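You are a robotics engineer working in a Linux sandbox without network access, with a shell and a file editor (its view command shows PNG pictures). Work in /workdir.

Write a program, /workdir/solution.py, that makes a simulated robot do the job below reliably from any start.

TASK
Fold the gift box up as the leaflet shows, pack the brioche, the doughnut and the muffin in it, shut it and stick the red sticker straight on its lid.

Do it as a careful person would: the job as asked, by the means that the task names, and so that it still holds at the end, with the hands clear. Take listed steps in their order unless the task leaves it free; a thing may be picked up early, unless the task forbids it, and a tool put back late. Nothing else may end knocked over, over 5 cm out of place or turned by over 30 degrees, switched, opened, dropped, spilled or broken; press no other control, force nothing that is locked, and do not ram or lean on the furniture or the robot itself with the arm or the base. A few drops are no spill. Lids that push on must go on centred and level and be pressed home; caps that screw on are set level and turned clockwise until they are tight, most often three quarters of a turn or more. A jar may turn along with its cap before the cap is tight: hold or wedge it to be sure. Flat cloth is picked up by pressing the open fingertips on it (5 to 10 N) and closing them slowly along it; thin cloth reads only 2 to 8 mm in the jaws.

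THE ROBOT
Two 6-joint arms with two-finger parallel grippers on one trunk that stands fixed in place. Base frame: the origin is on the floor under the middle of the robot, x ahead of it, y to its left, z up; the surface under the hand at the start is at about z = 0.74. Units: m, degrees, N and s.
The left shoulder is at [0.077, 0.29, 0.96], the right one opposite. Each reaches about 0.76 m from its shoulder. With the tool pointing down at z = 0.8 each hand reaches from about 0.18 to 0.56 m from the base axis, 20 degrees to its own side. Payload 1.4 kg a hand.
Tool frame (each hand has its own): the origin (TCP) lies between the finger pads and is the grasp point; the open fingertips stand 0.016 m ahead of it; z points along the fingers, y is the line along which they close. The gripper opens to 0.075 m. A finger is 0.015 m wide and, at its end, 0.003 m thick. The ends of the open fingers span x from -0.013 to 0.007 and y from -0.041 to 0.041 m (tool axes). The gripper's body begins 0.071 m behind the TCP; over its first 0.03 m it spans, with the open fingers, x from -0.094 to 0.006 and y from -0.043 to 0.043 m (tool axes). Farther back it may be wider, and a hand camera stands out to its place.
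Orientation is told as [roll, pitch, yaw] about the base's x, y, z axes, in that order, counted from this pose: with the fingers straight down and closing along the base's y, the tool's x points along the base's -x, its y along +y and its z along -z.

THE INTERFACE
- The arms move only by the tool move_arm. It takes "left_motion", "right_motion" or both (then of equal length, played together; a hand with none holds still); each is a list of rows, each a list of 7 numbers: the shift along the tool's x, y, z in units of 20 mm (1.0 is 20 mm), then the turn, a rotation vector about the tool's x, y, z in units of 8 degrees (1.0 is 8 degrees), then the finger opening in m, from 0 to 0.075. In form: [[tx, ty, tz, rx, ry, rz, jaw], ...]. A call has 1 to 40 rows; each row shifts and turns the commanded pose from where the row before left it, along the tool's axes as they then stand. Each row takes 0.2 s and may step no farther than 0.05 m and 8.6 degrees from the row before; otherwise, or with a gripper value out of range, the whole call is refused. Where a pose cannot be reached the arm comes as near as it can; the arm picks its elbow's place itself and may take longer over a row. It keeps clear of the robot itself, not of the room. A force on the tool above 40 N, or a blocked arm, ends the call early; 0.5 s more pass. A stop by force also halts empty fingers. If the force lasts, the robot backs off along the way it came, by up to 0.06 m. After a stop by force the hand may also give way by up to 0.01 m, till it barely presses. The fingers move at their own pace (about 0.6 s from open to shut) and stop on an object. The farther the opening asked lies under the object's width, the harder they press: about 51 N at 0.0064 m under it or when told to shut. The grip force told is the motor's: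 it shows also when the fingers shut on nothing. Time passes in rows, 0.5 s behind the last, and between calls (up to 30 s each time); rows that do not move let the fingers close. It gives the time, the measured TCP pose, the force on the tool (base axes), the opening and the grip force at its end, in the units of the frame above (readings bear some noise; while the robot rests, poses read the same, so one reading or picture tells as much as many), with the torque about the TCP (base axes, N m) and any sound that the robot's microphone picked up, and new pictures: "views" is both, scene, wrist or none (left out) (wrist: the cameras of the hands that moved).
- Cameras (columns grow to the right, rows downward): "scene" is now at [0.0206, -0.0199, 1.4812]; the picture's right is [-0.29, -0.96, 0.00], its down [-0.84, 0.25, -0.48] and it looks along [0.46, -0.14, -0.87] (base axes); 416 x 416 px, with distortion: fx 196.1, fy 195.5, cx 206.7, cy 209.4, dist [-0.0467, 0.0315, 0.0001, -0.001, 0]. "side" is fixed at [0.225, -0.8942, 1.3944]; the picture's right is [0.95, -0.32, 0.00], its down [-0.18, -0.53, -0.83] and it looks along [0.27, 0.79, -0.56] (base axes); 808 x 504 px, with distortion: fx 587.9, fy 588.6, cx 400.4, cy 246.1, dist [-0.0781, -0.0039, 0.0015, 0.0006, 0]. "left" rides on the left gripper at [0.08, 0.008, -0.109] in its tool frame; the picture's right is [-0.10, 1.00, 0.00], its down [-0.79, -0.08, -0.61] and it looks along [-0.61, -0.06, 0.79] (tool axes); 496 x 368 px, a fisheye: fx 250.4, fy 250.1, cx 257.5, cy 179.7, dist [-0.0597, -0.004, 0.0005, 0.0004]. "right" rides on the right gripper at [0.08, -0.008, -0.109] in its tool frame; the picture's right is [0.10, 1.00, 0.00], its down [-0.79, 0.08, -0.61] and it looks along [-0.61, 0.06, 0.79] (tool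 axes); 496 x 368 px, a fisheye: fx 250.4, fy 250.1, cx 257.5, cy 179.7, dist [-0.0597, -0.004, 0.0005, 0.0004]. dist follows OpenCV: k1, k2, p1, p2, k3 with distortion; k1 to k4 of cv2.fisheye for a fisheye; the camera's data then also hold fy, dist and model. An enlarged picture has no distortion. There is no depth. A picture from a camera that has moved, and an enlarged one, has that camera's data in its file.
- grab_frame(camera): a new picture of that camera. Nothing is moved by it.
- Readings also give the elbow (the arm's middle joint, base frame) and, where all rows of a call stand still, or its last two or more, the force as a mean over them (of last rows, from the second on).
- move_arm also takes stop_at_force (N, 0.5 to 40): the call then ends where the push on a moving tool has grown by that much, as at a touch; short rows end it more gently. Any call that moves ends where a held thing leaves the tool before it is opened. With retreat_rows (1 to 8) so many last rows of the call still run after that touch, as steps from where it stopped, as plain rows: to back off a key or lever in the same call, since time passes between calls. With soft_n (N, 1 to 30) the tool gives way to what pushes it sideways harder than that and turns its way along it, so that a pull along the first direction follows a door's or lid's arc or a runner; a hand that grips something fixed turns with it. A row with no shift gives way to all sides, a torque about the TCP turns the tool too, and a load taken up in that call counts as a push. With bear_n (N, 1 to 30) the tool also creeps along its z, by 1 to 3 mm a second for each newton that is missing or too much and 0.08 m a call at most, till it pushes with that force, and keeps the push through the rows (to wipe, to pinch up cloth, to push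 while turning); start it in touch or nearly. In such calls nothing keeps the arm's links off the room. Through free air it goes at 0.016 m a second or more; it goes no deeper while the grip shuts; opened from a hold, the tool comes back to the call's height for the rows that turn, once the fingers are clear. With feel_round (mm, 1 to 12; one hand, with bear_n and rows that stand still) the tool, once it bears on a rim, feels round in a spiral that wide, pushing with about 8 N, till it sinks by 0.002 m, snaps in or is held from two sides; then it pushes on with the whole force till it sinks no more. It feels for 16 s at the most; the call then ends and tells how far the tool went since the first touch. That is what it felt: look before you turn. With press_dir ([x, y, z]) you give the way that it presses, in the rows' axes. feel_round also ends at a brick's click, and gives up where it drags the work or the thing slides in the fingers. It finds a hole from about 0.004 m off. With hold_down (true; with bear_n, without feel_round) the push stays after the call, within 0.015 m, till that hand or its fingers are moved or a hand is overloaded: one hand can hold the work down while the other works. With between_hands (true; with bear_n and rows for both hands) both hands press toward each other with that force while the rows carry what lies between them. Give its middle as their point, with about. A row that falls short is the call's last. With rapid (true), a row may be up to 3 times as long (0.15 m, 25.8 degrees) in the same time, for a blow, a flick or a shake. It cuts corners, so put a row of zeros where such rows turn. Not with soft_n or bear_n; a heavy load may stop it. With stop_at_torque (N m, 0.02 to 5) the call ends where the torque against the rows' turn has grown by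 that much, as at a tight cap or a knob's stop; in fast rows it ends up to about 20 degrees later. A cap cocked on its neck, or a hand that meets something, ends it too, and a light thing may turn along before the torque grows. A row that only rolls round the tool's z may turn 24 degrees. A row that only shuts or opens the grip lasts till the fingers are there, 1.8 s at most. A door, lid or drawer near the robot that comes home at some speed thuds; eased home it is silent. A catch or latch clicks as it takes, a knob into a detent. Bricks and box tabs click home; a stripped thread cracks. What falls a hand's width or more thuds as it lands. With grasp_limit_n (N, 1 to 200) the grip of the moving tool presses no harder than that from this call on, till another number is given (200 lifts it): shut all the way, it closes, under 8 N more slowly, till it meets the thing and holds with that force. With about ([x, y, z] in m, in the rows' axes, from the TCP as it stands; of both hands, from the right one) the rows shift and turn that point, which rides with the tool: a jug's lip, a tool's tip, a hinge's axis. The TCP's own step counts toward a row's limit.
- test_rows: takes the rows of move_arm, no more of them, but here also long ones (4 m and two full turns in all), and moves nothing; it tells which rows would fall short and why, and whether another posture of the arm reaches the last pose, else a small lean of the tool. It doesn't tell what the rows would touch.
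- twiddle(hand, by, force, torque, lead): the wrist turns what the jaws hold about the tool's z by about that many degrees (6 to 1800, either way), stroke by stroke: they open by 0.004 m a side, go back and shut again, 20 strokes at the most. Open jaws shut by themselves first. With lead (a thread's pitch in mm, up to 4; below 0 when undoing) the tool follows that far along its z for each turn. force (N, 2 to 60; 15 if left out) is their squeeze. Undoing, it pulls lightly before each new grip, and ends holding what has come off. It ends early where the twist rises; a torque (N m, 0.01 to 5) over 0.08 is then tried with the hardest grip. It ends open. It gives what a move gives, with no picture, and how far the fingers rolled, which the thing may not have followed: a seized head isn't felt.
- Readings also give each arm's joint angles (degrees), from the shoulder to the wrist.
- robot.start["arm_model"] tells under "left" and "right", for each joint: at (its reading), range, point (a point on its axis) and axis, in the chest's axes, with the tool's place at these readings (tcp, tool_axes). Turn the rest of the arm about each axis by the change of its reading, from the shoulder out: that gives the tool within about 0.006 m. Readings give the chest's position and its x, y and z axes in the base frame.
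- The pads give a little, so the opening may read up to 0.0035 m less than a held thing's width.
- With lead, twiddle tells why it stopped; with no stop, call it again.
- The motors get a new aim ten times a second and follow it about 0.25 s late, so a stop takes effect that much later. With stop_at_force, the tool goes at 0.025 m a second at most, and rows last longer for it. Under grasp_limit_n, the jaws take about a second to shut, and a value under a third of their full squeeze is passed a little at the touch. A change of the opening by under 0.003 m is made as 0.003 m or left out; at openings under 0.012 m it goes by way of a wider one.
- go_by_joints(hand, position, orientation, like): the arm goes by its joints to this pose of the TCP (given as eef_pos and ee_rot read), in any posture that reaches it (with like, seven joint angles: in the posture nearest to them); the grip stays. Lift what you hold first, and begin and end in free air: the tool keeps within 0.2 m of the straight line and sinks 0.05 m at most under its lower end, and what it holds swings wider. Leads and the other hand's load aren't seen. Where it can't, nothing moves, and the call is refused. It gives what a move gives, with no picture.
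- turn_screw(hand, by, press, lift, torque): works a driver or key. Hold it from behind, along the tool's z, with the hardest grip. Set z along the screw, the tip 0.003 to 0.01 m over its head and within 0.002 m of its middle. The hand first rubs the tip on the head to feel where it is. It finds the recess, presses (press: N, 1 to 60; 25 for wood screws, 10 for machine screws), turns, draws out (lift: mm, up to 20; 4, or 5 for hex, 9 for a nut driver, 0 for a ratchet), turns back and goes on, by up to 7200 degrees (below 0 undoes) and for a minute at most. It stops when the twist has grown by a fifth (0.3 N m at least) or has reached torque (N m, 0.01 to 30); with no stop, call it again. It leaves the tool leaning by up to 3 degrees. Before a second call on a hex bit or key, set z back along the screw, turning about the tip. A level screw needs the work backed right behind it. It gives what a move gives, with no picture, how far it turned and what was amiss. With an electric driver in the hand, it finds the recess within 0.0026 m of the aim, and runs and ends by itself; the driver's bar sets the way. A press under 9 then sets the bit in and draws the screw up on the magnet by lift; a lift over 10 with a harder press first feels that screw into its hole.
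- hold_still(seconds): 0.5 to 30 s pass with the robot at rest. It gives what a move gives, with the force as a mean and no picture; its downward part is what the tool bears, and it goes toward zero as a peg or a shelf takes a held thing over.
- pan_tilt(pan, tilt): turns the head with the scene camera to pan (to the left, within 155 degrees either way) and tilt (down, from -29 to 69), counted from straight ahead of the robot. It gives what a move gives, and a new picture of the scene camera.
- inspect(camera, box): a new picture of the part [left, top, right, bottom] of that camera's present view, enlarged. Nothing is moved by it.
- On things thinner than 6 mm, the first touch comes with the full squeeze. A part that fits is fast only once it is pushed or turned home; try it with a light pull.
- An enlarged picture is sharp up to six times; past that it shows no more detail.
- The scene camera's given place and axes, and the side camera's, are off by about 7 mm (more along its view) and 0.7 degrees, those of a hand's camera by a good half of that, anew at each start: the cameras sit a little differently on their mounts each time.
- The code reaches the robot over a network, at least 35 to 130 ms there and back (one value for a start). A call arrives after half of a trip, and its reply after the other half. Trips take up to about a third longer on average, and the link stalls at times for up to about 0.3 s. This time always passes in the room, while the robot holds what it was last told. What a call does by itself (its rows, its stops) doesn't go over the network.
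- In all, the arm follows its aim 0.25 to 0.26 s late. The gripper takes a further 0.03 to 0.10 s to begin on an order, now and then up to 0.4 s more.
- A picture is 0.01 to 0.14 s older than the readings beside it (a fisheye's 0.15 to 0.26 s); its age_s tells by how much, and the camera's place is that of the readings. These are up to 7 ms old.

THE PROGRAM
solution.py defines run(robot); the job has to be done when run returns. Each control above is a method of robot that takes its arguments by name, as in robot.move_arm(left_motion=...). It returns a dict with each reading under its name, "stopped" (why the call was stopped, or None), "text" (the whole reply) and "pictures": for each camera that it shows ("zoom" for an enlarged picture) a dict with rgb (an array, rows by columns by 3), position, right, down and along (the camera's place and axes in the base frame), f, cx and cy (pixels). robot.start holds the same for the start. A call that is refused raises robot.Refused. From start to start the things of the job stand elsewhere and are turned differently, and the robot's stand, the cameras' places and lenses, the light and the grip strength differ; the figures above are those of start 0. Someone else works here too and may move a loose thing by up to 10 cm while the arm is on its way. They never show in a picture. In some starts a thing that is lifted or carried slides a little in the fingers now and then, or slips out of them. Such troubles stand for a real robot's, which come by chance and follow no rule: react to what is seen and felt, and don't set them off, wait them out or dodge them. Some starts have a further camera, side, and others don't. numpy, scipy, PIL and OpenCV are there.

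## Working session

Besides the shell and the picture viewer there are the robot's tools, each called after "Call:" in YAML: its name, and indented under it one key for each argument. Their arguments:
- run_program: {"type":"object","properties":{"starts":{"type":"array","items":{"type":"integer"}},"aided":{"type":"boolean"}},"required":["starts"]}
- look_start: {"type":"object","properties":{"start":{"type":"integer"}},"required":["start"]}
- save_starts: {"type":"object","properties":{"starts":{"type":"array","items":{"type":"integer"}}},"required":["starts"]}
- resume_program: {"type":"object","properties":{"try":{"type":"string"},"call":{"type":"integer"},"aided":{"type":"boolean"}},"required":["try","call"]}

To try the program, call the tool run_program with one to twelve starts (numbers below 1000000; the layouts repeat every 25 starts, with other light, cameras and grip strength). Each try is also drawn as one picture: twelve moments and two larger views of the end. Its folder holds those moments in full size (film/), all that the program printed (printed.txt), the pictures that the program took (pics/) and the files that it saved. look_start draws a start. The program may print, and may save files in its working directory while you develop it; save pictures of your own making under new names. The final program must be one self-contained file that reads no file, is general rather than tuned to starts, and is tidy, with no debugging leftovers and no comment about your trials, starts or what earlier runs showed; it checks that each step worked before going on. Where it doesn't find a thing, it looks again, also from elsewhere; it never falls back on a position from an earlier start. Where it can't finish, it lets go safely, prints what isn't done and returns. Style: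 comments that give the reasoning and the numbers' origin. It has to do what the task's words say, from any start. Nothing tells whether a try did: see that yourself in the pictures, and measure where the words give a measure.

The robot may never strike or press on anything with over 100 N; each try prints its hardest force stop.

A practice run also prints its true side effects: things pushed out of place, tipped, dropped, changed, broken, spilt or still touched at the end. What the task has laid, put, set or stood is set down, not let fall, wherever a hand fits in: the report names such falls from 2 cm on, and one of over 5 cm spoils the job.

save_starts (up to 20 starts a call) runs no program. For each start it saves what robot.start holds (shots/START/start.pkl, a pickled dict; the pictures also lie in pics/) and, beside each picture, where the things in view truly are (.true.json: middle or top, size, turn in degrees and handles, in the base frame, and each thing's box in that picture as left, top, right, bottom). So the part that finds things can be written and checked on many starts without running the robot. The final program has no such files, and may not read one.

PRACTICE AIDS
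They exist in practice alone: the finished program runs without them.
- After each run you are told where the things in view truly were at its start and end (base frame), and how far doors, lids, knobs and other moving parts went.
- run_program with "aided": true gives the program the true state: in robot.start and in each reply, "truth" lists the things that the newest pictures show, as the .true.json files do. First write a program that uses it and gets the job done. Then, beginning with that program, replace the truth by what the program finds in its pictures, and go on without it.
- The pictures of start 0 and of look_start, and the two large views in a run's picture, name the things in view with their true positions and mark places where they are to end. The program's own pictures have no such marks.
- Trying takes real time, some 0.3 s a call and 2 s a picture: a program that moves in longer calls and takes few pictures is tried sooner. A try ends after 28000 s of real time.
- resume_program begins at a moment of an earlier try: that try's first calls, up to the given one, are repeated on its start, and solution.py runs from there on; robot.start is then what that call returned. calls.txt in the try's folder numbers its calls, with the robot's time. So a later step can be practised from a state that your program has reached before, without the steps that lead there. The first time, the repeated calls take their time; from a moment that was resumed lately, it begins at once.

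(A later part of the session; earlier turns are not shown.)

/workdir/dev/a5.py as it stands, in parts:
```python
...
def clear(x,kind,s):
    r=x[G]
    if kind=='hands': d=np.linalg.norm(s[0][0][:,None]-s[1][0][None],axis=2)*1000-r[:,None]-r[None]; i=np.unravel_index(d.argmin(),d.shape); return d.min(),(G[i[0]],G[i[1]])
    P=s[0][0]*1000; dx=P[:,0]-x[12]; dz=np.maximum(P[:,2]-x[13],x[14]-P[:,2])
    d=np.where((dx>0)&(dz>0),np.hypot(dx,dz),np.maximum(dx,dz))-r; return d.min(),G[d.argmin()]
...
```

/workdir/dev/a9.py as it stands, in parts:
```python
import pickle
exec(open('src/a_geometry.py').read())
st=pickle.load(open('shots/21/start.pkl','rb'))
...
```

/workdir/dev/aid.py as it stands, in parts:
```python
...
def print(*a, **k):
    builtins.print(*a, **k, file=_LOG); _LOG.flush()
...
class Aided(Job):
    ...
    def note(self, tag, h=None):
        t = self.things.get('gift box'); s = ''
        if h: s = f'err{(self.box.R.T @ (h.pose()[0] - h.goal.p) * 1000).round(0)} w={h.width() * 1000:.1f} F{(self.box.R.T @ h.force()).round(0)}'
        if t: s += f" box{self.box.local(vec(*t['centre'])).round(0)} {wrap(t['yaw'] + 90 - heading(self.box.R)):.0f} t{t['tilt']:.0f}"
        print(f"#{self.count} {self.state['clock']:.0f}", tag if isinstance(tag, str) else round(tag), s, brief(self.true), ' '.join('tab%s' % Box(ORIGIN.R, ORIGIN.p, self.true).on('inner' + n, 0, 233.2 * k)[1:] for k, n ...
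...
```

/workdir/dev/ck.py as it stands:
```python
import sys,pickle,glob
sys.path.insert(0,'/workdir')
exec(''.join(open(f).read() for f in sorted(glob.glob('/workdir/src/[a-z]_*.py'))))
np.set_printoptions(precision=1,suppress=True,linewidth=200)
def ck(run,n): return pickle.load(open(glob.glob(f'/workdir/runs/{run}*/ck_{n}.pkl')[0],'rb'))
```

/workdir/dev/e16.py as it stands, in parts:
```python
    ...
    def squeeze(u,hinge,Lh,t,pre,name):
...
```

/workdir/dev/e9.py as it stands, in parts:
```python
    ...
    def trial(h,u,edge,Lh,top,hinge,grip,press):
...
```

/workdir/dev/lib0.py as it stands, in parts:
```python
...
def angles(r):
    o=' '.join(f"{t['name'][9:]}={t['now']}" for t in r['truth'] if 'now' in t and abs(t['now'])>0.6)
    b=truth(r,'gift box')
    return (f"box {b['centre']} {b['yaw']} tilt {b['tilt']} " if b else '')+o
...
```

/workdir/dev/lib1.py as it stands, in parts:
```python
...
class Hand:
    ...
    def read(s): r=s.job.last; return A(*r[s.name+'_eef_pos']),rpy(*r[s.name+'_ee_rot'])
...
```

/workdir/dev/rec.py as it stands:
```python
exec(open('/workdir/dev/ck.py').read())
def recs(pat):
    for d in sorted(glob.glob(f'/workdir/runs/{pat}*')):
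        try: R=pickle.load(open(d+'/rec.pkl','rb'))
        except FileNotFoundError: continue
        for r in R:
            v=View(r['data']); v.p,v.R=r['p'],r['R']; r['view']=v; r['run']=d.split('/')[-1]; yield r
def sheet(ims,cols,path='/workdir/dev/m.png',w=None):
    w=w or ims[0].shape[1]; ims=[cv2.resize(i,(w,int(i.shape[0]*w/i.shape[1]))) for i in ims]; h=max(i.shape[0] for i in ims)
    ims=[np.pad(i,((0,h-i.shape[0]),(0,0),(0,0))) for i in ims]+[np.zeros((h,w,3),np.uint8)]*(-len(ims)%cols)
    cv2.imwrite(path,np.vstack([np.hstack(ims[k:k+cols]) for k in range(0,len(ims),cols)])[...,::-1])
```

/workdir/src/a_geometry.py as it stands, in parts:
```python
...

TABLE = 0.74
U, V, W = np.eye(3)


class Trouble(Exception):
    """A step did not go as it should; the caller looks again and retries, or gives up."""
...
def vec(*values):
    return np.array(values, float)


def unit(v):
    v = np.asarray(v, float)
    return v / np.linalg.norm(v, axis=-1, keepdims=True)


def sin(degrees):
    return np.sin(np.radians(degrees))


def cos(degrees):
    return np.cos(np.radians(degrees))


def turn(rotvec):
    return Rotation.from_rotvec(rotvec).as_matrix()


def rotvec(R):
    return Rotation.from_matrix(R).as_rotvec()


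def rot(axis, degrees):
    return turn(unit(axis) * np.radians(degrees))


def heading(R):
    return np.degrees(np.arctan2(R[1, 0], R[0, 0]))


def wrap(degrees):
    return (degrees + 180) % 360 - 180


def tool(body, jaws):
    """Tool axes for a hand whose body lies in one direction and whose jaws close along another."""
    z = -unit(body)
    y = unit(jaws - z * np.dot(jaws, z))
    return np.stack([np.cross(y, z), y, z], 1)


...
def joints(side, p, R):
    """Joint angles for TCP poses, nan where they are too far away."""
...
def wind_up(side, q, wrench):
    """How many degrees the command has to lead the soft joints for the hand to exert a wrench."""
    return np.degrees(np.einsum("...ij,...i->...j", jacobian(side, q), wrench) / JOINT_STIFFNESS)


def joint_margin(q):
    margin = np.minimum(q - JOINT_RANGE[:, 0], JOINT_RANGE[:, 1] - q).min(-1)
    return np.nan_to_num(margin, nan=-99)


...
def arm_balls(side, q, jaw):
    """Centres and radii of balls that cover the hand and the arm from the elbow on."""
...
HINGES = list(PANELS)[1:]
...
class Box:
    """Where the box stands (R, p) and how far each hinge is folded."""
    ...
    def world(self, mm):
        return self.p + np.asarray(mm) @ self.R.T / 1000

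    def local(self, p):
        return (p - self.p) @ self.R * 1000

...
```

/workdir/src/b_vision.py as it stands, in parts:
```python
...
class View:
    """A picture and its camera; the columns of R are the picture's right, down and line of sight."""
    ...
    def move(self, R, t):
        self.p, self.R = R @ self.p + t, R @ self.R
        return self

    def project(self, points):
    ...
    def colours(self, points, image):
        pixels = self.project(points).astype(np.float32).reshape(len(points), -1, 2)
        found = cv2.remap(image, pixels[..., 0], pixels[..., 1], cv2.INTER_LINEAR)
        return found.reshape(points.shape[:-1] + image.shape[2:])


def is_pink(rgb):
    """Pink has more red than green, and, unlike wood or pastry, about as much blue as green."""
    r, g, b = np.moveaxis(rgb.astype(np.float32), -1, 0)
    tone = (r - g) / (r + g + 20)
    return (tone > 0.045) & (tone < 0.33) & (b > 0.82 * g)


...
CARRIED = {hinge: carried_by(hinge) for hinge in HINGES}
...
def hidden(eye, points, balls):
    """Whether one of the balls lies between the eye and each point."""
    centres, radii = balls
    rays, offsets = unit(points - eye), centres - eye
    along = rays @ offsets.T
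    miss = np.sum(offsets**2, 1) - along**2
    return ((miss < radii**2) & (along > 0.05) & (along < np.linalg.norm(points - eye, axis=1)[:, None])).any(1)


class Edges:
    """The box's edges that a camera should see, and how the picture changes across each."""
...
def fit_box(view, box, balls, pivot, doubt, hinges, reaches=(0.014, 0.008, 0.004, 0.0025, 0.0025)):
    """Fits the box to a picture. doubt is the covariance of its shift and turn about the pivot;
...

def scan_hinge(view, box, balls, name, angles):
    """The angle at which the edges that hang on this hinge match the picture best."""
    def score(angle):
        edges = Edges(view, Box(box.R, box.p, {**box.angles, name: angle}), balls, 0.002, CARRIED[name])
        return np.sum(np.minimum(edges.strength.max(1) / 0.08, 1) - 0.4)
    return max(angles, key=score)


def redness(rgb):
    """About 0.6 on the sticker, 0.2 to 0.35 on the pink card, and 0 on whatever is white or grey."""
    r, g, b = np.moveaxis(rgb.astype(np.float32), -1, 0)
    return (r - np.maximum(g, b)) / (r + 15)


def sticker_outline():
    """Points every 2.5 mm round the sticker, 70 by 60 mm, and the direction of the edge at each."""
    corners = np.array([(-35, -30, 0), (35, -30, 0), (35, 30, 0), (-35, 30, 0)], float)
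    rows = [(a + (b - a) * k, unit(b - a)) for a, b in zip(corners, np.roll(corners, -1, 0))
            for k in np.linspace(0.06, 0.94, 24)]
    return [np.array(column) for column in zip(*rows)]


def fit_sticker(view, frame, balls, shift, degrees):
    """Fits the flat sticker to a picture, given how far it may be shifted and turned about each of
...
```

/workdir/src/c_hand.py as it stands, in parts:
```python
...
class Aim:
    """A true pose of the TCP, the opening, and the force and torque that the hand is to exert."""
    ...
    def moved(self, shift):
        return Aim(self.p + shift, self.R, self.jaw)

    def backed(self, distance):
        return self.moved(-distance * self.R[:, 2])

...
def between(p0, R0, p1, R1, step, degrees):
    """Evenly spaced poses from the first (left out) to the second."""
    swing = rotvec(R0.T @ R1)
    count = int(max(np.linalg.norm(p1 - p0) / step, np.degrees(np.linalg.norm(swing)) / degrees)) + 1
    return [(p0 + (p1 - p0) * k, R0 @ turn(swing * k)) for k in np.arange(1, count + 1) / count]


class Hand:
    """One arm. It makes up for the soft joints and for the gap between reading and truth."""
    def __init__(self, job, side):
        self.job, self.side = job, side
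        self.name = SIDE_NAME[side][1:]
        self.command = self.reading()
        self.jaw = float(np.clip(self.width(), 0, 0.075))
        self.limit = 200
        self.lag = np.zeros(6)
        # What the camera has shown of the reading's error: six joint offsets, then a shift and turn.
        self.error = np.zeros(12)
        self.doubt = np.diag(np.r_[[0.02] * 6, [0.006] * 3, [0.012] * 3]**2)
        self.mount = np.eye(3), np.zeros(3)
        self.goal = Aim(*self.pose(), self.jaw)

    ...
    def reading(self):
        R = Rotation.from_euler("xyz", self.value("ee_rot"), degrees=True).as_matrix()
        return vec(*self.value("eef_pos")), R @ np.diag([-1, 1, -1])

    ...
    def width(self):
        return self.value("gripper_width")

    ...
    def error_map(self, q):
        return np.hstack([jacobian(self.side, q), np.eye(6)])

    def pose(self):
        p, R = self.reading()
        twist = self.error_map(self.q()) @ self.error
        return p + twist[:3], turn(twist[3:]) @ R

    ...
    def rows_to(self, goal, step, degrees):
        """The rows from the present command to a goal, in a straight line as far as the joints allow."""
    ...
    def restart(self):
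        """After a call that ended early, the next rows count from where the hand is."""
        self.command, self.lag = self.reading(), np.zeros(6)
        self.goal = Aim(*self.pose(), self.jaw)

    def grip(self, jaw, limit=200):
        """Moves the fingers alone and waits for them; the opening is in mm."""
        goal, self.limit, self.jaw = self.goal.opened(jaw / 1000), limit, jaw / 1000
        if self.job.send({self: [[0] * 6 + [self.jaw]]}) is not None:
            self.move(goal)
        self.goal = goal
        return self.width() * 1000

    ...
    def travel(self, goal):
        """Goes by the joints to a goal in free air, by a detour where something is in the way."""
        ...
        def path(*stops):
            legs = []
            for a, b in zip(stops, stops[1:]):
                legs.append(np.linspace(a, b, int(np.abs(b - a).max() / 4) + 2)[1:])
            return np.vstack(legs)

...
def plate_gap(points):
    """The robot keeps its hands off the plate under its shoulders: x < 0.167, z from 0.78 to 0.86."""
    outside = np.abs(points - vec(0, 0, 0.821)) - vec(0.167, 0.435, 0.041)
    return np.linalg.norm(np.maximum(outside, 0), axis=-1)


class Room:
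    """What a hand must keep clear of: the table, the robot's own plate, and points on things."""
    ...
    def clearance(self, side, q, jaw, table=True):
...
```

```bash
cd /workdir; python3 - <<'E'
import re
s=open('src/b_vision.py').read()
s=s.replace('''        return found.reshape(points.shape[:-1] + image.shape[2:])
''','''        return found.reshape(points.shape[:-1] + image.shape[2:])

    def plan(self, centre, half, cell):
        """The picture laid out on the level plane through centre: a grid of points, and their colours."""
        steps = np.arange(-round(half / cell), round(half / cell) + 1) * cell
        points = centre + steps[:, None, None] * U + steps[:, None] * V
        return points, self.colours(points, self.rgb).astype(np.float32)
''')
s=s.replace('''    """Whether one of the balls lies between the eye and each point."""
    centres, radii = balls
    rays, offsets = unit(points - eye), centres - eye
    along = rays @ offsets.T
    miss = np.sum(offsets**2, 1) - along**2
    return ((miss < radii**2) & (along > 0.05) & (along < np.linalg.norm(points - eye, axis=1)[:, None])).any(1)
''','''    """Whether one of the balls, or the plate under the robot's shoulders, hides each point from the eye."""
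    centres, radii = balls
    rays, offsets = unit(points - eye), centres - eye
    along = rays @ offsets.T
    miss = np.sum(offsets**2, 1) - along**2
    by_ball = (miss < radii**2) & (along > 0.05) & (along < np.linalg.norm(points - eye, axis=-1)[..., None])
    by_plate = (eye[2] > PLATE_TOP) & (eye[0] + rays[..., 0] * (PLATE_TOP - eye[2]) / rays[..., 2] < PLATE_FRONT + 0.012)
    return by_ball.any(-1) | by_plate & (points[..., 2] < PLATE_TOP)
''')
s=s.replace('''def scan_hinge(view, box, balls, name, angles):
    """The angle at which the edges that hang on this hinge match the picture best."""
    def score(angle):
        edges = Edges(view, Box(box.R, box.p, {**box.angles, name: angle}), balls, 0.002, CARRIED[name])
        return np.sum(np.minimum(edges.strength.max(1) / 0.08, 1) - 0.4)
    return max(angles, key=score)
''','''def scan_hinge(view, box, balls, name, low, high):
    """The box with the angle at which the edges that hang on this hinge match the picture best."""
    def score(trial):
        edges = Edges(view, trial, balls, 0.002, CARRIED[name])
        return np.sum(np.minimum(edges.strength.max(1) / 0.08, 1) - 0.4) - abs(trial.angles[name] - box.angles[name]) / 15
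    return max((Box(box.R, box.p, {**box.angles, name: angle}) for angle in np.arange(low, high + 1, 3.0)), key=score)


def search_box(view, box, balls, turns, half):
    """The box, shifted and turned so that it covers as much pink and as little else as it can."""
    cell, side = 0.006, 60
    points, rgb = view.plan(box.p, half + cell * side, cell)
    pink = np.where(hidden(view.p, points, balls) | (rgb.sum(-1) == 0), 0, 2 * is_pink(rgb) - 1).astype(np.float32)
    surface, found = box.surface() - box.p, []
    for angle in turns:
        rays = box.p + surface @ rot(W, angle).T - view.p
        shadow = view.p + rays * (TABLE - view.p[2]) / rays[:, 2:] - box.p
        template = np.zeros((2 * side + 1,) * 2, np.float32)
        template[tuple(np.clip(np.round(shadow[:, :2] / cell).astype(int) + side, 0, 2 * side).T)] = 1
        match = cv2.matchTemplate(pink, cv2.morphologyEx(template, cv2.MORPH_CLOSE, np.ones((3, 3))), cv2.TM_CCORR)
        row, column = np.unravel_index(match.argmax(), match.shape)
        found.append((match.max(), Box(rot(W, angle) @ box.R, points[row + side, column + side], box.angles)))
    return max(found, key=lambda pair: pair[0])[1]


# Green over red and blue over red, each from and to. The card has about 0.77 and 0.8, the table 1.25 and 1.
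PASTRIES = {"brioche": (0.42, 0.72, 0, 0.29), "doughnut": (0.86, 1.06, 0.6, 0.97), "muffin": (0.4, 0.74, 0.29, 0.58)}


def find_pastry(view, name, near, half):
    """Where a round patch of the pastry's colour is, 50 mm across, and how clearly it stands out."""
    points, rgb = view.plan(near, half + 0.04, 0.002)
    r, g, b = np.moveaxis(cv2.GaussianBlur(rgb, (0, 0), 1), -1, 0)
    g_low, g_high, b_low, b_high = PASTRIES[name]
    mask = (g > g_low * r) & (g < g_high * r) & (b > b_low * r) & (b < b_high * r)
    if name == "doughnut":
        # Grey shadows and the robot's own parts have its hue, but are darker than the table.
        mask &= g > 1.2 * np.median(g[g > 1.1 * r]) if (g > 1.1 * r).any() else True
    radius = np.hypot(*np.mgrid[-20:21, -20:21]) * 2
    disc, ring = radius < 20, (radius > 32) & (radius < 41)
    score = cv2.filter2D(mask.astype(np.float32), -1, disc / disc.sum() - 2 * ring / ring.sum())[20:-20, 20:-20]
    place = points[20:-20, 20:-20][np.unravel_index(score.argmax(), score.shape)]
    for _ in range(2 * int(score.max() > 0)):
        place = points[mask & (np.linalg.norm(points - place, axis=-1) < 0.033)].mean(0)
    return place, score.max()


def map_table(view):
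    """The green table's near and left edges, and points on the leaflets that stand on it."""
    points, rgb = view.plan(vec(0.55, -0.05, TABLE), 0.55, 0.005)
    r, g, b = np.moveaxis(rgb, -1, 0)
    green = (g > 1.12 * r) & (g > 1.05 * b)
    level = np.median(g[green])
    green = cv2.morphologyEx((green & (g > 0.55 * level)).astype(np.uint8), cv2.MORPH_OPEN, np.ones((3, 3))) > 0
    # The table's front face is green too, and shows as 10 mm more of it.
    near, left = np.percentile(points[green, 0], 0.3) + 0.008, np.percentile(points[green, 1], 99.7)
    white = (np.minimum(r, b) > 0.68 * g) & (g > 0.88 * r) & (g > 1.45 * level)
    white = cv2.morphologyEx(white.astype(np.uint8), cv2.MORPH_CLOSE, np.ones((3, 3)))
    _, labels, stats, _ = cv2.connectedComponentsWithStats(white)
    paper = (labels > 0) & (stats[labels, 4] > 500) & (points[..., 0] > near + 0.2)
    columns = np.flatnonzero(paper.any(0))[::3]
    foot = points[paper.argmax(0)[columns], columns]
    # A leaflet leans back by half its height.
    return near, left, (foot[:, None] + np.arange(0, 0.26, 0.02)[:, None] * vec(0.5, 0, 1)).reshape(-1, 3)
''')
s=s.replace('''def sticker_outline():''','''def search_sticker(view, near, half):
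    """The frame of the red oblong of the sticker's size that lies level; u points away from the robot."""
    points, rgb = view.plan(near, half, 0.001)
    red = cv2.morphologyEx((redness(rgb) > 0.42) & (rgb[..., 2] > 0.75 * rgb[..., 1]) * np.uint8(1), cv2.MORPH_CLOSE, np.ones((7, 7)))
    found = []
    for contour in cv2.findContours(red, cv2.RETR_EXTERNAL, cv2.CHAIN_APPROX_NONE)[0]:
        (column, row), sides, angle = cv2.minAreaRect(contour)
        yaw = (45 - angle) % 90 - 45
        found.append((np.abs(np.sort(sides) - (60, 70)).max(), Box(rot(W, yaw), points[round(row), round(column)])))
    miss, frame = min(found, key=lambda pair: pair[0], default=(99, None))
    return frame if miss < 12 else None


def sticker_outline():''')
open('src/b_vision.py','w').write(s)
s=open('src/a_geometry.py').read()
s=s.replace('''TABLE = 0.74
''','''TABLE = 0.74
# The plate under the robot's shoulders, which the robot keeps its hands off.
PLATE_FRONT, PLATE_BOTTOM, PLATE_TOP = 0.167, 0.78, 0.862
''')
open('src/a_geometry.py','w').write(s)
s=open('src/c_hand.py').read()
s=s.replace('''    """The robot keeps its hands off the plate under its shoulders: x < 0.167, z from 0.78 to 0.86."""
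    outside = np.abs(points - vec(0, 0, 0.821)) - vec(0.167, 0.435, 0.041)
    return np.linalg.norm(np.maximum(outside, 0), axis=-1)
''','''    nearest = np.clip(points, (-1, -0.435, PLATE_BOTTOM), (PLATE_FRONT, 0.435, PLATE_TOP))
    return np.linalg.norm(points - nearest, axis=-1)
''')
open('src/c_hand.py','w').write(s)
E
cat > /tmp/v.py <<'E'
exec(open('/workdir/dev/rec.py').read())
import time
R=list(recs('060')); ims=[]
for run in sorted({r['run'] for r in R}):
    K={r['kind']:r for r in R if r['run']==run}; T=K['all']['things']; balls=K['all']['balls']; v=K['all']['view']
    t=time.time(); b=search_box(v,Box(np.eye(3),vec(.4,0,TABLE)),balls,range(-180,180,6),.3); t=time.time()-t
    tb=Box(rot(W,T['gift box']['yaw']+90),vec(*T['gift box']['centre'][:2],TABLE))
    vb=K['blank']['view']
    f,tw,after,share=fit_box(vb,b,balls,vb.p,np.diag(np.r_[.02,.02,.009,.012,.012,.08]**2),{n:2 for n in HINGES})
    C=turn(np.cross(f.R[:,2],W)); p=vb.p+C@(f.p-vb.p); dz=TABLE-p[2]; p[2]=TABLE
    print(run[-3:],'%.2fs'%t,(b.p-tb.p)*1000,round(wrap(heading(b.R)-heading(tb.R))),'fit',(p-tb.p)*1000,'%.1f'%wrap(heading(C@f.R)-heading(tb.R)),'tilt',np.degrees(np.cross(f.R[:,2],W))[:2],'dz %.1f share %.2f'%(dz*1000,share))
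    fix=lambda v:v.move(C,v.p-C@v.p+dz*W)
    fix(v); near,left,paper=map_table(v); print('    table',round(near-(T['brioche']['centre'][0]-.095),3),round(left-T['brioche']['centre'][1],3),len(paper),round(paper[:,0].min()-near,3))
    out=[]
    for n in PASTRIES:
        pl,sc=find_pastry(v,n,vec(.42,.1,TABLE+.024),.35); out+=[(pl-T[n]['centre'])[:2]*1000,'%.2f'%sc]
    print('    scene',*out); out=[]
    for n in PASTRIES:
        if n in K: pl,sc=find_pastry(K[n]['view'],n,vec(*T[n]['centre'][:2],TABLE+.022),.1); out+=[(pl-T[n]['centre'])[:2]*1000,'%.2f'%sc]
    print('    hand ',*out)
    for k in ('all','feeder'):
        vv=v if k=='all' else fix(K[k]['view']); s=search_sticker(vv,vec(.4,-.4,.815),.3)
        print('    sticker',k,s and ((s.p-T['red sticker']['centre'])*1000,round(heading(s.R)-T['red sticker']['yaw']-90)),end='')
    print()
    im=v.rgb.copy()
    for P in list(paper)+[vec(near,y,TABLE) for y in np.arange(-.4,left,.02)]+[vec(x,left,TABLE) for x in np.arange(near,.8,.02)]: cv2.circle(im,tuple(int(x) for x in v.project(P)),1,(0,255,255),-1)
    ims.append(im)
sheet(ims,4)
E
python3 /tmp/v.py
```

```text
101 0.21s [-7.  7.  0.] -3 fit [0.5 5.2 0. ] -0.5 tilt [ 0.2 -0.6] dz 2.6 share 0.98
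    table 0.053 0.115 533 0.422
    scene [-0.1  2.6] 0.97 [1.4 3.1] 1.00 [-2.3  5.3] 0.98
    hand  [-3.  -1.4] 0.96 [-1.2 -2.3] 1.00 [-3.3  6.4] 0.99
    sticker all None    sticker feeder (array([-1.,  8.,  0.]), 0)
103 0.13s [-14.  10.   0.] -2 fit [-10.3  11.4   0. ] 0.3 tilt [ 0.1 -0.3] dz -7.2 share 0.98
    table 0.038 0.125 546 0.422
    scene [-13.8   8.4] 1.00 [-11.8  10.9] 1.00 [-14.6  13.3] 0.99
    hand  [-2.4  6.5] 0.97 [ 1.8 -1.5] 1.00 [0.8 2.3] 0.99
    sticker all (array([-5., 13.,  0.]), 1)    sticker feeder (array([-6., 12.,  0.]), 1)
105 0.13s [-6. -1.  0.] 0 fit [-1.4 -0.   0. ] 0.4 tilt [ 0.2 -0.1] dz 4.6 share 0.98
    table 0.048 0.11 546 0.407
    scene [-2.5 -2.1] 1.00 [-1.2 -0.4] 1.00 [-4.7  0.7] 0.98
    hand  [-5.8  3.8] 1.00 [-0.1  0.5] 1.00 [-1.5  9.2] 1.00
    sticker all (array([2., 7., 0.]), -6)    sticker feeder (array([1., 6., 0.]), -2)
109 0.13s [18.  3.  0.] 1 fit [0.3 1.1 0. ] -0.4 tilt [0.2 0.4] dz -15.1 share 0.95
    table 0.008 0.11 494 0.467
    scene [-0.9 -1.5] 0.99 [2.  0.2] 1.00 [-1.8  1.7] 1.00
    hand  [-4.6  4.9] 1.00 [ 3.4 13.8] 0.38 [4.9 1.5] 1.00
    sticker all None    sticker feeder (array([-2.,  3.,  0.]), 0)
115 0.13s [-4. 19.  0.] 0 fit [-5.3 16.1  0. ] 0.2 tilt [0.1 0.5] dz 10.0 share 0.97
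    table 0.003 0.125 468 0.392
    scene [-8.7 12.6] 1.00 [-6.1 13.5] 1.00 [-10.7  17. ] 0.99
    hand 
    sticker all None    sticker feeder (array([-1., 16.,  0.]), 0)
122 0.13s [ 5. -4.  0.] 0 fit [-9.5  0.2  0. ] 0.3 tilt [0.5 0.7] dz 0.1 share 0.94
    table -0.002 0.11 494 0.422
    scene [-11.5  -1.8] 1.00 [-9.1 -1.2] 1.00 [-12.2   0.9] 0.96
    hand  [-0.5  4.8] 1.00 [2.2 8.8] 0.68 [2.5 8.9] 0.99
    sticker all (array([-10.,   4.,   0.]), 1)    sticker feeder (array([-10.,   2.,   0.]), 0)
123 0.13s [ 7. 10.  0.] -1 fit [-3.8 12.3  0. ] 0.4 tilt [0.2 0.4] dz -16.6 share 0.90
    table 0.005 0.128 533 0.442
    scene [-8.1  9.7] 0.75 [-5.7 11.9] 1.00 [-10.3  10.6] 0.81
    hand  [-2.3  1.7] 0.96 [6.1 6.2] 1.00 [-2.4  4.7] 0.95
    sticker all None    sticker feeder (array([-2., 12.,  0.]), 1)
124 0.17s [-5. -6.  0.] 0 fit [-15.8   2.9   0. ] 1.6 tilt [0.7 0.2] dz -7.3 share 0.91
    table -0.012 0.12 455 0.407
    scene [-22.3   1.8] 1.00 [-19.9   3.7] 1.00 [-25.4   7.5] 1.00
    hand  [0.6 4.6] 1.00 [3.3 5.4] 0.99 [2.1 6.7] 0.98
    sticker all (array([-8.,  5.,  0.]), 1)    sticker feeder (array([-10.,   6.,   0.]), 1)
```

View /workdir/dev/m.png

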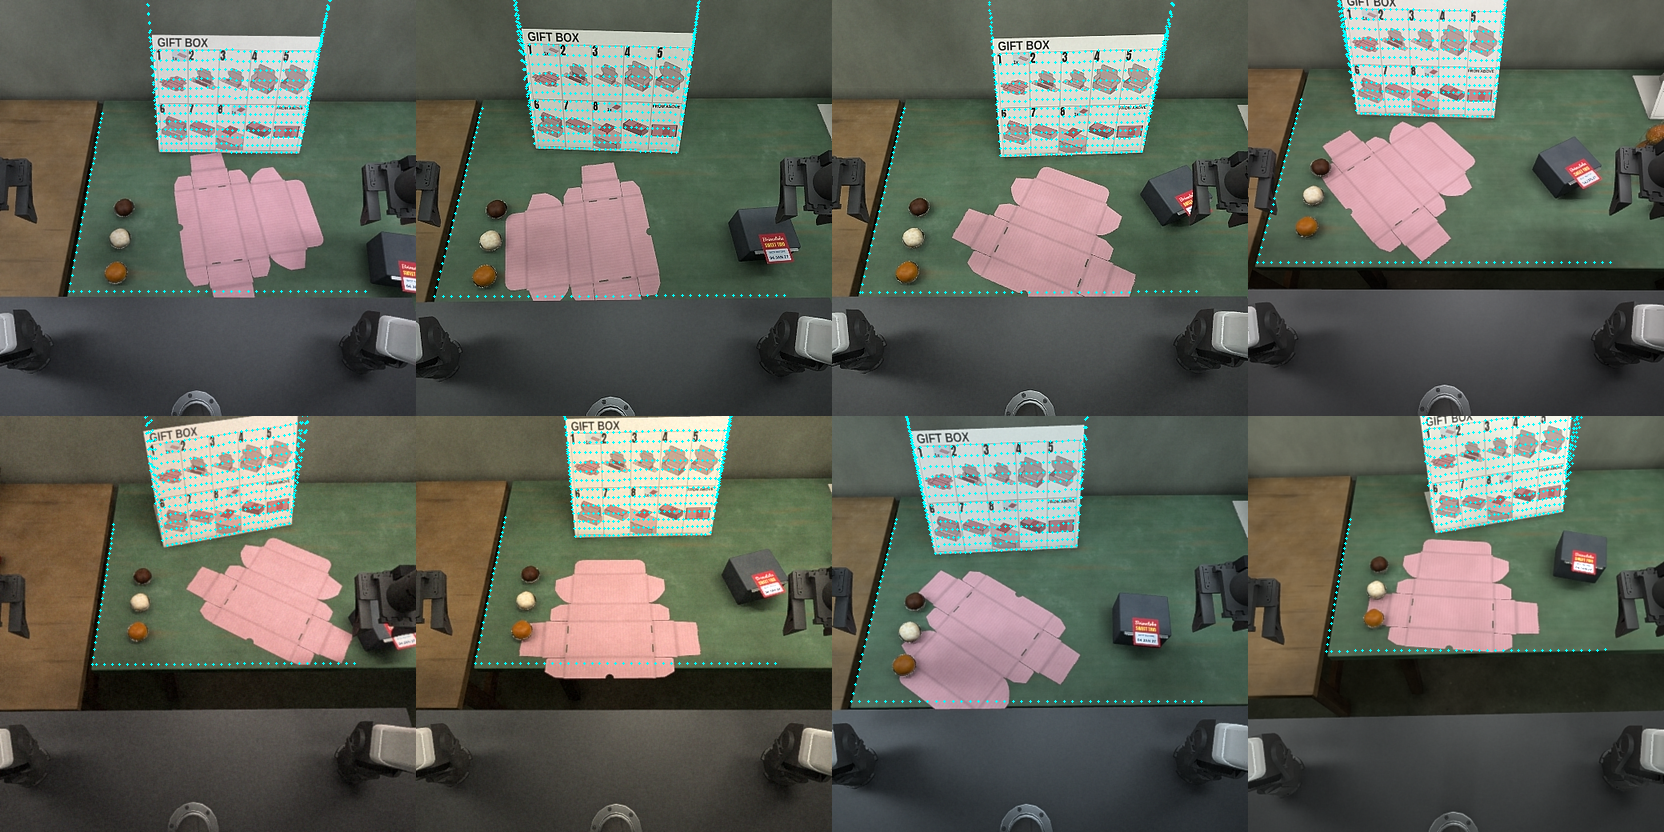

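```bash
cd /workdir; cp -r src dev/src_ctx8; python3 - <<'E'
s=open('src/b_vision.py').read()
s=s.replace("mask &= g > 1.2 * np.median(g[g > 1.1 * r]) if (g > 1.1 * r).any() else True","mask &= g > 0.9 * np.median(g)")
s=s.replace("# Grey shadows and the robot's own parts have its hue, but are darker than the table.","# The robot's own parts can have its hue, but are darker.")
s=s.replace('''def search_box(''','''def match_box(view, box, balls, pivot, doubt, ranges):
    """Like fit_box, where some hinges may stand anywhere in a range of angles."""
    spreads = {name: 10 if name in ranges else 2 for name in HINGES}
    fits = [fit_box(view, box, balls, pivot, doubt, spreads)]
    if fits[0][3] < 0.5:
        fits.append(fit_box(view, box, balls, pivot, doubt, spreads, (0.03, 0.02, 0.012, 0.007, 0.004, 0.0025)))
    best = max(fits, key=lambda fit: fit[3])
    scanned = best[0]
    for name, (low, high) in ranges.items():
        scanned = scan_hinge(view, scanned, balls, name, low, high)
    if any(abs(scanned.angles[name] - best[0].angles[name]) > 4 for name in ranges):
        box = Box(box.R, box.p, {**box.angles, **{name: scanned.angles[name] for name in ranges}})
        return fit_box(view, box, balls, pivot, doubt, spreads)
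    return best


def search_box(''')
open('src/b_vision.py','w').write(s)
s=open('src/c_hand.py').read()
s=s.replace("[0.006] * 3, [0.012] * 3]**2)\n        self.mount = np.eye(3), np.zeros(3)\n","[0.01] * 3, [0.012] * 3]**2)\n        self.mount, self.calibrated, self.holding = (np.eye(3), np.zeros(3)), False, False\n")
open('src/c_hand.py','w').write(s)
E
cat > src/c_station.py <<'E'


# ---------------------------------------------------------------- where on the table to work

ORIGIN = Box(np.eye(3), vec(0, 0, TABLE))


def ease(side, q, jaw, room):
    """The margin, in degrees, with which a hand takes postures. A millimetre of room counts as a degree."""
    margin = joint_margin(q)
    reached = margin > -8
    margin[reached] = np.minimum(margin[reached], room.clearance(side, q[reached], jaw, table=False) * 1000)
    return margin


def footprint(shape):
    """Some points of a box that stands at the origin, in m from there."""
    return (shape.surface() - ORIGIN.p)[::7]


def find_station(box, shape, aims, things, edge, turns=np.arange(-75, 76, 7.5)):
    """The place for the box, not far from where it is, at which the hands reach all the aims with
    ease, its shape is clear of things, and the table is under it. Shape and aims are those for a
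    box at the origin. Returns the place and its cost."""
    x, y, angle = (a.ravel() for a in np.meshgrid(np.arange(0.27, 0.53, 0.01), np.arange(-0.2, 0.201, 0.015), turns))
    R = np.concatenate([turn(np.outer(np.radians(angle), W)), box.R[None]])
    p = np.vstack([np.c_[x, y, x * 0 + TABLE], box.p])
    # While the front wall lies flat, a fingertip stands on the table before it.
    front = -0.12 if shape.angles["front"] < 20 and shape.angles["back"] < 20 else -0.06
    corners = p[:, None] + np.einsum("nij,kj->nki", R, [(u, k * v, 0) for u, v in ((-0.06, 0.1), (front, 0.04)) for k in (1, -1)])
    overhang = np.maximum(edge - corners[..., 0].min(1), 0)
    margin, room = np.where(overhang < 0.05, 18.0, -99), Room(things)
    for side, goal in aims:
        good = margin > -8
        q = joints(side, p[good] + R[good] @ (goal.p - ORIGIN.p), R[good] @ goal.R)
        margin[good] = np.minimum(margin[good], ease(side, q, goal.jaw, room))
        if goal.wrench.any():
            # The robot refuses a command that would meet its plate, even if the hand never gets there.
            wrench = np.hstack([R[good] @ goal.wrench[:3], R[good] @ goal.wrench[3:]])
            centres, radii = arm_balls(side, q + wind_up(side, q, wrench), goal.jaw)
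            margin[good] = np.fmin(margin[good], (plate_gap(centres) - radii).min(-1) * 1000)
    R, p, margin, overhang = (a[margin > -8] for a in (R, p, margin, overhang))
    if not len(p):
        return box, np.inf
    points = p[:, None] + np.einsum("nij,kj->nki", R, footprint(shape))
    gap = cKDTree(things[:, :2]).query(points[..., :2], distance_upper_bound=0.03)[0].min(1)
    way = np.linalg.norm(p - box.p, axis=1) + 0.15 * np.linalg.norm(rotvec(R @ box.R.T), axis=1)
    cost = (18 - margin)**2 / 20 + (np.maximum(0.03 - gap, 0) * 1000)**2 / 30 + overhang * 400 + way * 15 + 4 * (way > 1e-6)
    best = np.argmin(cost)
    return Box(R[best], p[best], box.angles), cost[best]


def same_place(a, b):
    return np.allclose(a.p, b.p) and np.allclose(a.R, b.R)


def route(box, target, shape, things):
    """Places from the box to the target. It turns about its middle, on a bow that keeps it clear of things."""
    points = footprint(shape)
    middle = points.mean(0) * (1, 1, 0)
    start = box.p + box.R @ middle, box.R
    p, R = (np.array(column) for column in zip(start, *between(*start, target.p + target.R @ middle, target.R, 0.014, 4)))
    p = p - R @ middle
    swept, bow = p[:, None] + np.einsum("nij,kj->nki", R, points), np.sin(np.linspace(0, np.pi, len(p)))[:, None]
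    tree = cKDTree(things[:, :2])

    def cost(offset):
        gap = tree.query((swept + (bow * offset)[:, None])[..., :2], distance_upper_bound=0.02)[0].min(1)
        return np.sum(np.maximum(0.02 - gap, 0)**2) * 1e4 + 30 * np.linalg.norm(offset)

    steps = np.arange(-0.06, 0.061, 0.02)
    offset = min((vec(x, y, 0) for x in steps for y in steps), key=cost)
    return [Box(axes, place, box.angles) for axes, place in zip(R, p + bow * offset)]
E
cat > src/c_work.py <<'E'


# ---------------------------------------------------------------- the robot as a whole

class Worker:
    """Moves the hands, looks, and keeps what is known of the table."""

    def __init__(self, robot):
        self.robot, self.state = robot, robot.start
        self.hands = {side: Hand(self, side) for side in (1, -1)}
        self.clicks = self.jolts = 0
        self.head_mount = np.eye(3), np.zeros(3)
        self.wide = self.box = self.sticker = self.edge = self.left_edge = None
        self.fixed = np.zeros((0, 3))
        # The places of the pastries that stand on the table, and the v of those in the box.
        self.pastries, self.packed = {}, {}

    def call(self, name, **arguments):
        try:
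            reply = getattr(self.robot, name)(**arguments)
        except self.robot.Refused as why:
            raise Trouble(f"the robot refused {name}: {why}") from None
        if "left_eef_pos" in reply:
            self.state = reply
        self.clicks += "".join(re.findall(r"heard: (.*)", reply["text"])).count("click")
        return reply

    def wait(self, seconds):
        self.call("hold_still", seconds=seconds)

    def move(self, goals, step=0.03, degrees=7.5, grip=None):
        """Takes one hand or both through their goals, in step. grip limits the squeeze."""
        before = {hand: (hand.command, hand.jaw, hand.goal) for hand in goals}
        rows, ends = {hand: [] for hand in goals}, []
        try:
            for stage in zip(*goals.values()):
                for hand, goal in zip(goals, stage):
                    rows[hand] += hand.rows_to(goal, step, degrees)
                ends.append(max(map(len, rows.values())))
                for hand in goals:
                    rows[hand] += [[0] * 6 + [hand.jaw]] * (ends[-1] - len(rows[hand]))
        except Trouble:
            for hand in goals:
                hand.command, hand.jaw, hand.goal = before[hand]
            raise
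        for hand in goals:
            hand.limit = grip or hand.limit
        for start in range(0, ends[-1], 40):
            row = self.send({hand: rows[hand][start:start + 40] for hand in goals})
            if row is not None:
                stage = np.searchsorted(ends, start + row, "right")
                return self.move({hand: path[stage:] for hand, path in goals.items()}, step, degrees)

    def send(self, rows):
        """Plays rows. Returns the row from which they have to be played again, if any."""
        motions = {hand.name + "_motion": np.array(part).tolist() for hand, part in rows.items()}
        reply = self.call("move_arm", grasp_limit_n=max(hand.limit for hand in rows), **motions)
        why = reply["stopped"] or "".join(re.findall(r".*out of reach.*", reply["text"]))
        if not why:
            self.jolts = 0
            return None
        row = int((re.findall(r"row (\d+)", why) or [1])[0]) - 1
        for hand, part in rows.items():
            hand.jaw = part[row][6]
            hand.restart()
        # Neither a panel that slides between the fingers nor a jolt to the holding hand is a reason to give up.
        self.jolts += 1
        harmless = "left the tool" in why or not any(f"{hand.name} hand" in why for hand in rows)
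        jolted = {hand: hand.goal for hand in self.hands.values() if hand not in rows and f"{hand.name} hand" in why}
        for hand in jolted:
            hand.restart()
        if self.jolts > 6 or not harmless:
            raise Trouble(f"an arm stopped: {why}")
        for hand, goal in jolted.items():
            hand.move(goal)
        return row

    def obstacles(self):
        ring = [(0.03 * cos(angle), 0.03 * sin(angle), z) for angle in range(0, 360, 45) for z in (-0.015, 0.015)]
        return np.vstack([self.fixed, *(place + ring for place in self.pastries.values())])

    def room(self, hand):
        other = self.hands[-hand.side]
        centres, radii = arm_balls(other.side, other.q(), other.jaw)
        points = self.obstacles() if self.box is None else np.vstack([self.box.surface(), self.obstacles()])
        # The robot refuses to bring its arms within some 15 mm of each other.
        return Room(points, (centres, radii + 0.015))

    def park(self, hand, y=0.42):
        """Takes a hand out of the other's way, and out of the head camera's."""
        goal = Aim(vec(0.28, y * hand.side, 0.98), tool(W - 0.3 * U, V), hand.jaw)
        if np.linalg.norm(hand.goal.p - goal.p) > 0.02:
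            hand.travel(goal)

    def release(self):
        """Stops pushing, lets go, and takes both hands clear."""
        for hand in self.hands.values():
            hand.lag, hand.holding = np.zeros(6), False
            with suppress(Trouble):
                hand.move(Aim(*hand.pose(), hand.jaw))
                if hand.pose()[0][2] < 0.94:
                    hand.grip(min(75, hand.width() * 1000 + 22))
                    hand.move(hand.goal.backed(0.03), step=0.01)
            with suppress(Trouble):
                hand.move(hand.goal.moved(0.03 * W), step=0.015)
        for hand in self.hands.values():
            with suppress(Trouble):
                self.park(hand)

    def balls(self):
        """Both arms as balls, to tell what they hide."""
        arms = []
        for side, hand in self.hands.items():
            q = joints(side, *hand.pose())
            arms.append(arm_balls(side, hand.q() if np.isnan(q).any() else q, hand.width()))
        return np.vstack([centres for centres, _ in arms]), np.hstack([radii for _, radii in arms])

    def tool_view(self, hand, crop=None):
        """A picture of the hand's camera, in the tool's axes."""
        if crop is None:
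            view = View(self.call("grab_frame", camera=hand.name)["pictures"][hand.name])
        else:
            view = View(self.call("inspect", camera=hand.name, box=[int(n) for n in crop])["pictures"]["zoom"])
        p, R = hand.reading()
        return view.move(R.T, -R.T @ p)

    def hand_view(self, hand):
        p, R = hand.pose()
        return self.tool_view(hand).move(*hand.mount).move(R, p)

    def head_view(self, centre, half):
        """An enlarged picture of the head camera, which shows so many m round a place."""
        size = np.clip(half * self.wide.focal[0] / np.linalg.norm(centre - self.wide.p), 35, 200)
        middle = np.clip(self.wide.project(centre), size, len(self.wide.rgb) - 1 - size)
        crop = [int(n) for n in (*middle - size, *middle + size)]
        return View(self.call("inspect", camera="scene", box=crop)["pictures"]["zoom"]).move(*self.head_mount)

    def calibrate(self, hand):
        """Finds from the open fingertips, dark over the bright card, how the camera sits on the hand."""
        # The corner of each fingertip that stands out in the picture, in the tool's axes.
        tips = np.array([(0.0055, k * (hand.width() / 2 + 0.0015), 0.016) for k in (-1, 1)])
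        column, row = self.tool_view(hand).project(tips.mean(0))
        view = self.tool_view(hand, (column - 100, row - 74, column + 100, row + 74))
        grey = cv2.GaussianBlur(view.rgb.max(2).astype(np.float32), (0, 0), 0.8)
        size, found = int(0.016 * view.focal[0] / 0.15), []
        for column, row in np.round(view.project(tips)).astype(int):
            left, top = max(0, column - size), max(0, row - size)
            patch = grey[top:row + int(1.5 * size), left:column + size]
            bright, dark = np.percentile(patch[:size // 3], 30), np.percentile(patch[-size // 2:], 15)
            finger = (patch < min((bright + dark) / 2, 1.5 * dark + 15)).astype(np.uint8)
            count, labels, stats, _ = cv2.connectedComponentsWithStats(finger)
            if count < 2:
                return
            rows, columns = np.nonzero(labels == 1 + np.argmax(stats[1:, 4]))
            found.append((left + columns[rows < rows.min() + size / 14].mean(), top + rows.min() - 0.5))
        rays, gap = view.rays(found), tips[1] - tips[0]
        normal = unit(np.cross(*rays))
        seen_gap = unit(gap - normal * (gap @ normal)) * np.linalg.norm(gap)
        depth = np.linalg.lstsq(np.c_[-rays[0], rays[1]], seen_gap, rcond=None)[0][0]
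        R = turn(np.cross(unit(seen_gap), unit(gap)))
        place = tips[0] - R @ (depth * rays[0])
        self.note(f"mount {hand.name} {(place - view.p) * 1000} {np.degrees(rotvec(R))}")
        if np.linalg.norm(place - view.p) < 0.018:
            hand.mount, hand.calibrated = (R, place - R @ view.p), True

    def calibrate_hands(self):
        """Calibrates each hand's camera that still needs it, if the hand reaches over the flat blank."""
        for side, hand in self.hands.items():
            goals = []
            for u, v, yaw in product((10, 50, 90), (-25, 0, 25), np.arange(-60, 31, 15) * side):
                R = rot(W, yaw) @ tool(W - 0.2 * U, V)
                # The camera looks past the fingertips at a spot that lies this far beyond them.
                goals.append(Aim(self.box.world((u, v, 90)) - rot(W, yaw) @ vec(0.07, 0, 0), R, 0.075))
            margins = joint_margin(joints(side, np.array([goal.p for goal in goals]), np.array([goal.R for goal in goals])))
            if not hand.calibrated and margins.max() > 8:
                self.park(self.hands[-side])
                hand.travel(goals[np.argmax(margins)])
                self.calibrate(hand)
                self.look(hand)

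    def look(self, hand, **ranges):
        """Corrects where the hand is thought to be, and some hinges, by a picture of the box."""
        view, H = self.hand_view(hand), hand.error_map(hand.q())
        # Friction leaves the arm somewhere else after each move, and the light box is easily nudged.
        doubt = hand.doubt + np.diag(np.r_[[0] * 6, [0.004] * 3, [0.01] * 3]**2)
        before = H @ doubt @ H.T
        box, twist, after, share = match_box(view, self.box, self.balls(), hand.pose()[0], before, ranges)
        self.note_look(hand, view, box, twist, after, share, ranges)
        if share < 0.4:
            raise Trouble(f"the {hand.name} camera does not find the box")
        gain = doubt @ H.T @ np.linalg.inv(before)
        hand.error = hand.error - gain @ twist
        hand.doubt = doubt - gain @ (before - after[:6, :6]) @ gain.T
        self.box.angles.update({name: box.angles[name] for name in ranges})

    def approach(self, hand, goal, back=0.03, **ranges):
        """Travels to just short of the goal, and checks there where the hand truly is."""
        hand.travel(goal.backed(back))
        self.look(hand, **ranges)

    def survey(self, **ranges):
        """Finds the box, and some hinges, with the head camera; with the hands out of the way, if need be."""
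        for attempt in range(3):
            if attempt:
                for hand in self.hands.values():
                    if not hand.holding:
                        self.park(hand)
            surface = self.box.surface()
            centre = (surface.min(0) + surface.max(0)) / 2
            view, balls = self.head_view(centre, np.abs(surface - centre).max() + 0.05 * (attempt + 1)), self.balls()
            box = search_box(view, self.box, balls, range(-40, 41, 5), 0.14) if attempt == 2 else self.box
            doubt = np.diag(vec(0.012, 0.012, 0.002, 0.008, 0.008, 0.06)**2)
            box, _, after, share = match_box(view, box, balls, box.p, doubt, ranges)
            self.note_survey(view, box, after, share, ranges)
            if share > 0.65 and (np.sqrt(np.diag(after)[[0, 1, 5]]) < (0.0012, 0.0012, 0.008)).all():
                angles = {**self.box.angles, **{name: box.angles[name] for name in ranges}}
                # The fit may have the box a little above or below the table, along the line of sight.
                place = view.p + (box.p - view.p) * (TABLE - view.p[2]) / (box.p[2] - view.p[2])
                self.box = Box(rot(W, heading(box.R)), place, angles)
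                return
        raise Trouble("the head camera does not find the box")

    def find_blank(self):
        """The first sight of the blank. As it lies flat on the table, it also shows how the camera sits."""
        self.head_mount, balls = (np.eye(3), np.zeros(3)), self.balls()
        middle = Box(np.eye(3), vec(0.4, 0, TABLE))
        box = search_box(self.head_view(middle.p, 0.55), middle, balls, range(-180, 180, 6), 0.3)
        view = self.head_view(box.world((50, 0, 0)), 0.3)
        box, _, _, share = match_box(view, box, balls, view.p, np.diag(vec(0.02, 0.02, 0.009, 0.01, 0.01, 0.08)**2), {})
        if share < 0.6:
            raise Trouble("the head camera does not find the blank")
        R = turn(np.cross(box.R[:, 2], W))
        place = view.p + R @ (box.p - view.p)
        self.head_mount = R, view.p - R @ view.p + (TABLE - place[2]) * W
        self.box = Box(rot(W, heading(R @ box.R)), vec(*place[:2], TABLE))

    def find_pastries(self):
        for hand in self.hands.values():
            if not hand.holding:
                self.park(hand)
        self.pastries, self.packed = {}, {}
        centre = vec(self.edge + 0.2, self.left_edge - 0.3, TABLE + 0.024)
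        for half in (0.33, 0.55):
            view = self.head_view(centre, half)
            for name in PASTRIES.keys() - self.pastries.keys() - self.packed.keys():
                place, score = find_pastry(view, name, centre, half)
                u, v, _ = self.box.local(place)
                self.note_pastry(view, name, place, score)
                if score > 0.4 and self.box.angles["back"] > 60 and abs(u) < 50 and abs(v) < 110:
                    self.packed[name] = v
                elif score > 0.4:
                    self.pastries[name] = place
            if len(self.pastries) + len(self.packed) == len(PASTRIES):
                return

    def find_sticker(self):
        """The sticker lies level on its feeder, 75 mm above the table. The right arm may hide it."""
        centre = vec(0.4, -0.38, TABLE + 0.075)
        self.park(self.hands[1])
        for y in (0.42, 0.05, 0.56):
            self.park(self.hands[-1], y)
            frame = search_sticker(self.head_view(centre, 0.25), centre, 0.3)
            if frame is not None:
                frame, share = fit_sticker(self.head_view(frame.p, 0.1), frame, self.balls(), (0.005, 0.005, 0.002), (1, 1, 4))
                if share > 0.7 and not hidden(self.wide.p, frame.world(sticker_outline()[0]), self.balls()).any():
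                    self.sticker = Box(rot(W, heading(frame.R)), frame.p)
                    return
        raise Trouble("the head camera does not find the sticker")

    def get_bearings(self):
        self.wide = View(self.call("pan_tilt", pan=0, tilt=64)["pictures"]["scene"])
        for hand in self.hands.values():
            self.park(hand)
        self.find_blank()
        self.edge, self.left_edge, self.fixed = map_table(self.head_view(vec(0.48, -0.05, TABLE), 0.55))
        self.find_pastries()
        if len(self.pastries) < len(PASTRIES):
            raise Trouble("the head camera does not find all the pastries")
        self.find_sticker()
        # The feeder reaches 110 mm beyond the sticker. What stands farther right is kept off by a wall.
        feeder = self.sticker.world(np.mgrid[-35:111:14.5, -60:61:15, -75:1:25].reshape(3, -1).T)
        wall = np.mgrid[0.1:0.7:0.02, 0:1, 0:0.17:0.02].reshape(3, -1).T + vec(0, self.sticker.p[1] - 0.18, TABLE)
        self.fixed = np.vstack([self.fixed, feeder, wall])
        self.calibrate_hands()
E
python3 - <<'E'
s=open('/workdir/src/a_geometry.py').read()
s=s.replace("import re\n","import re\nfrom contextlib import suppress\nfrom itertools import product\n")
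open('/workdir/src/a_geometry.py','w').write(s)
E
```

```text
(no output)
```

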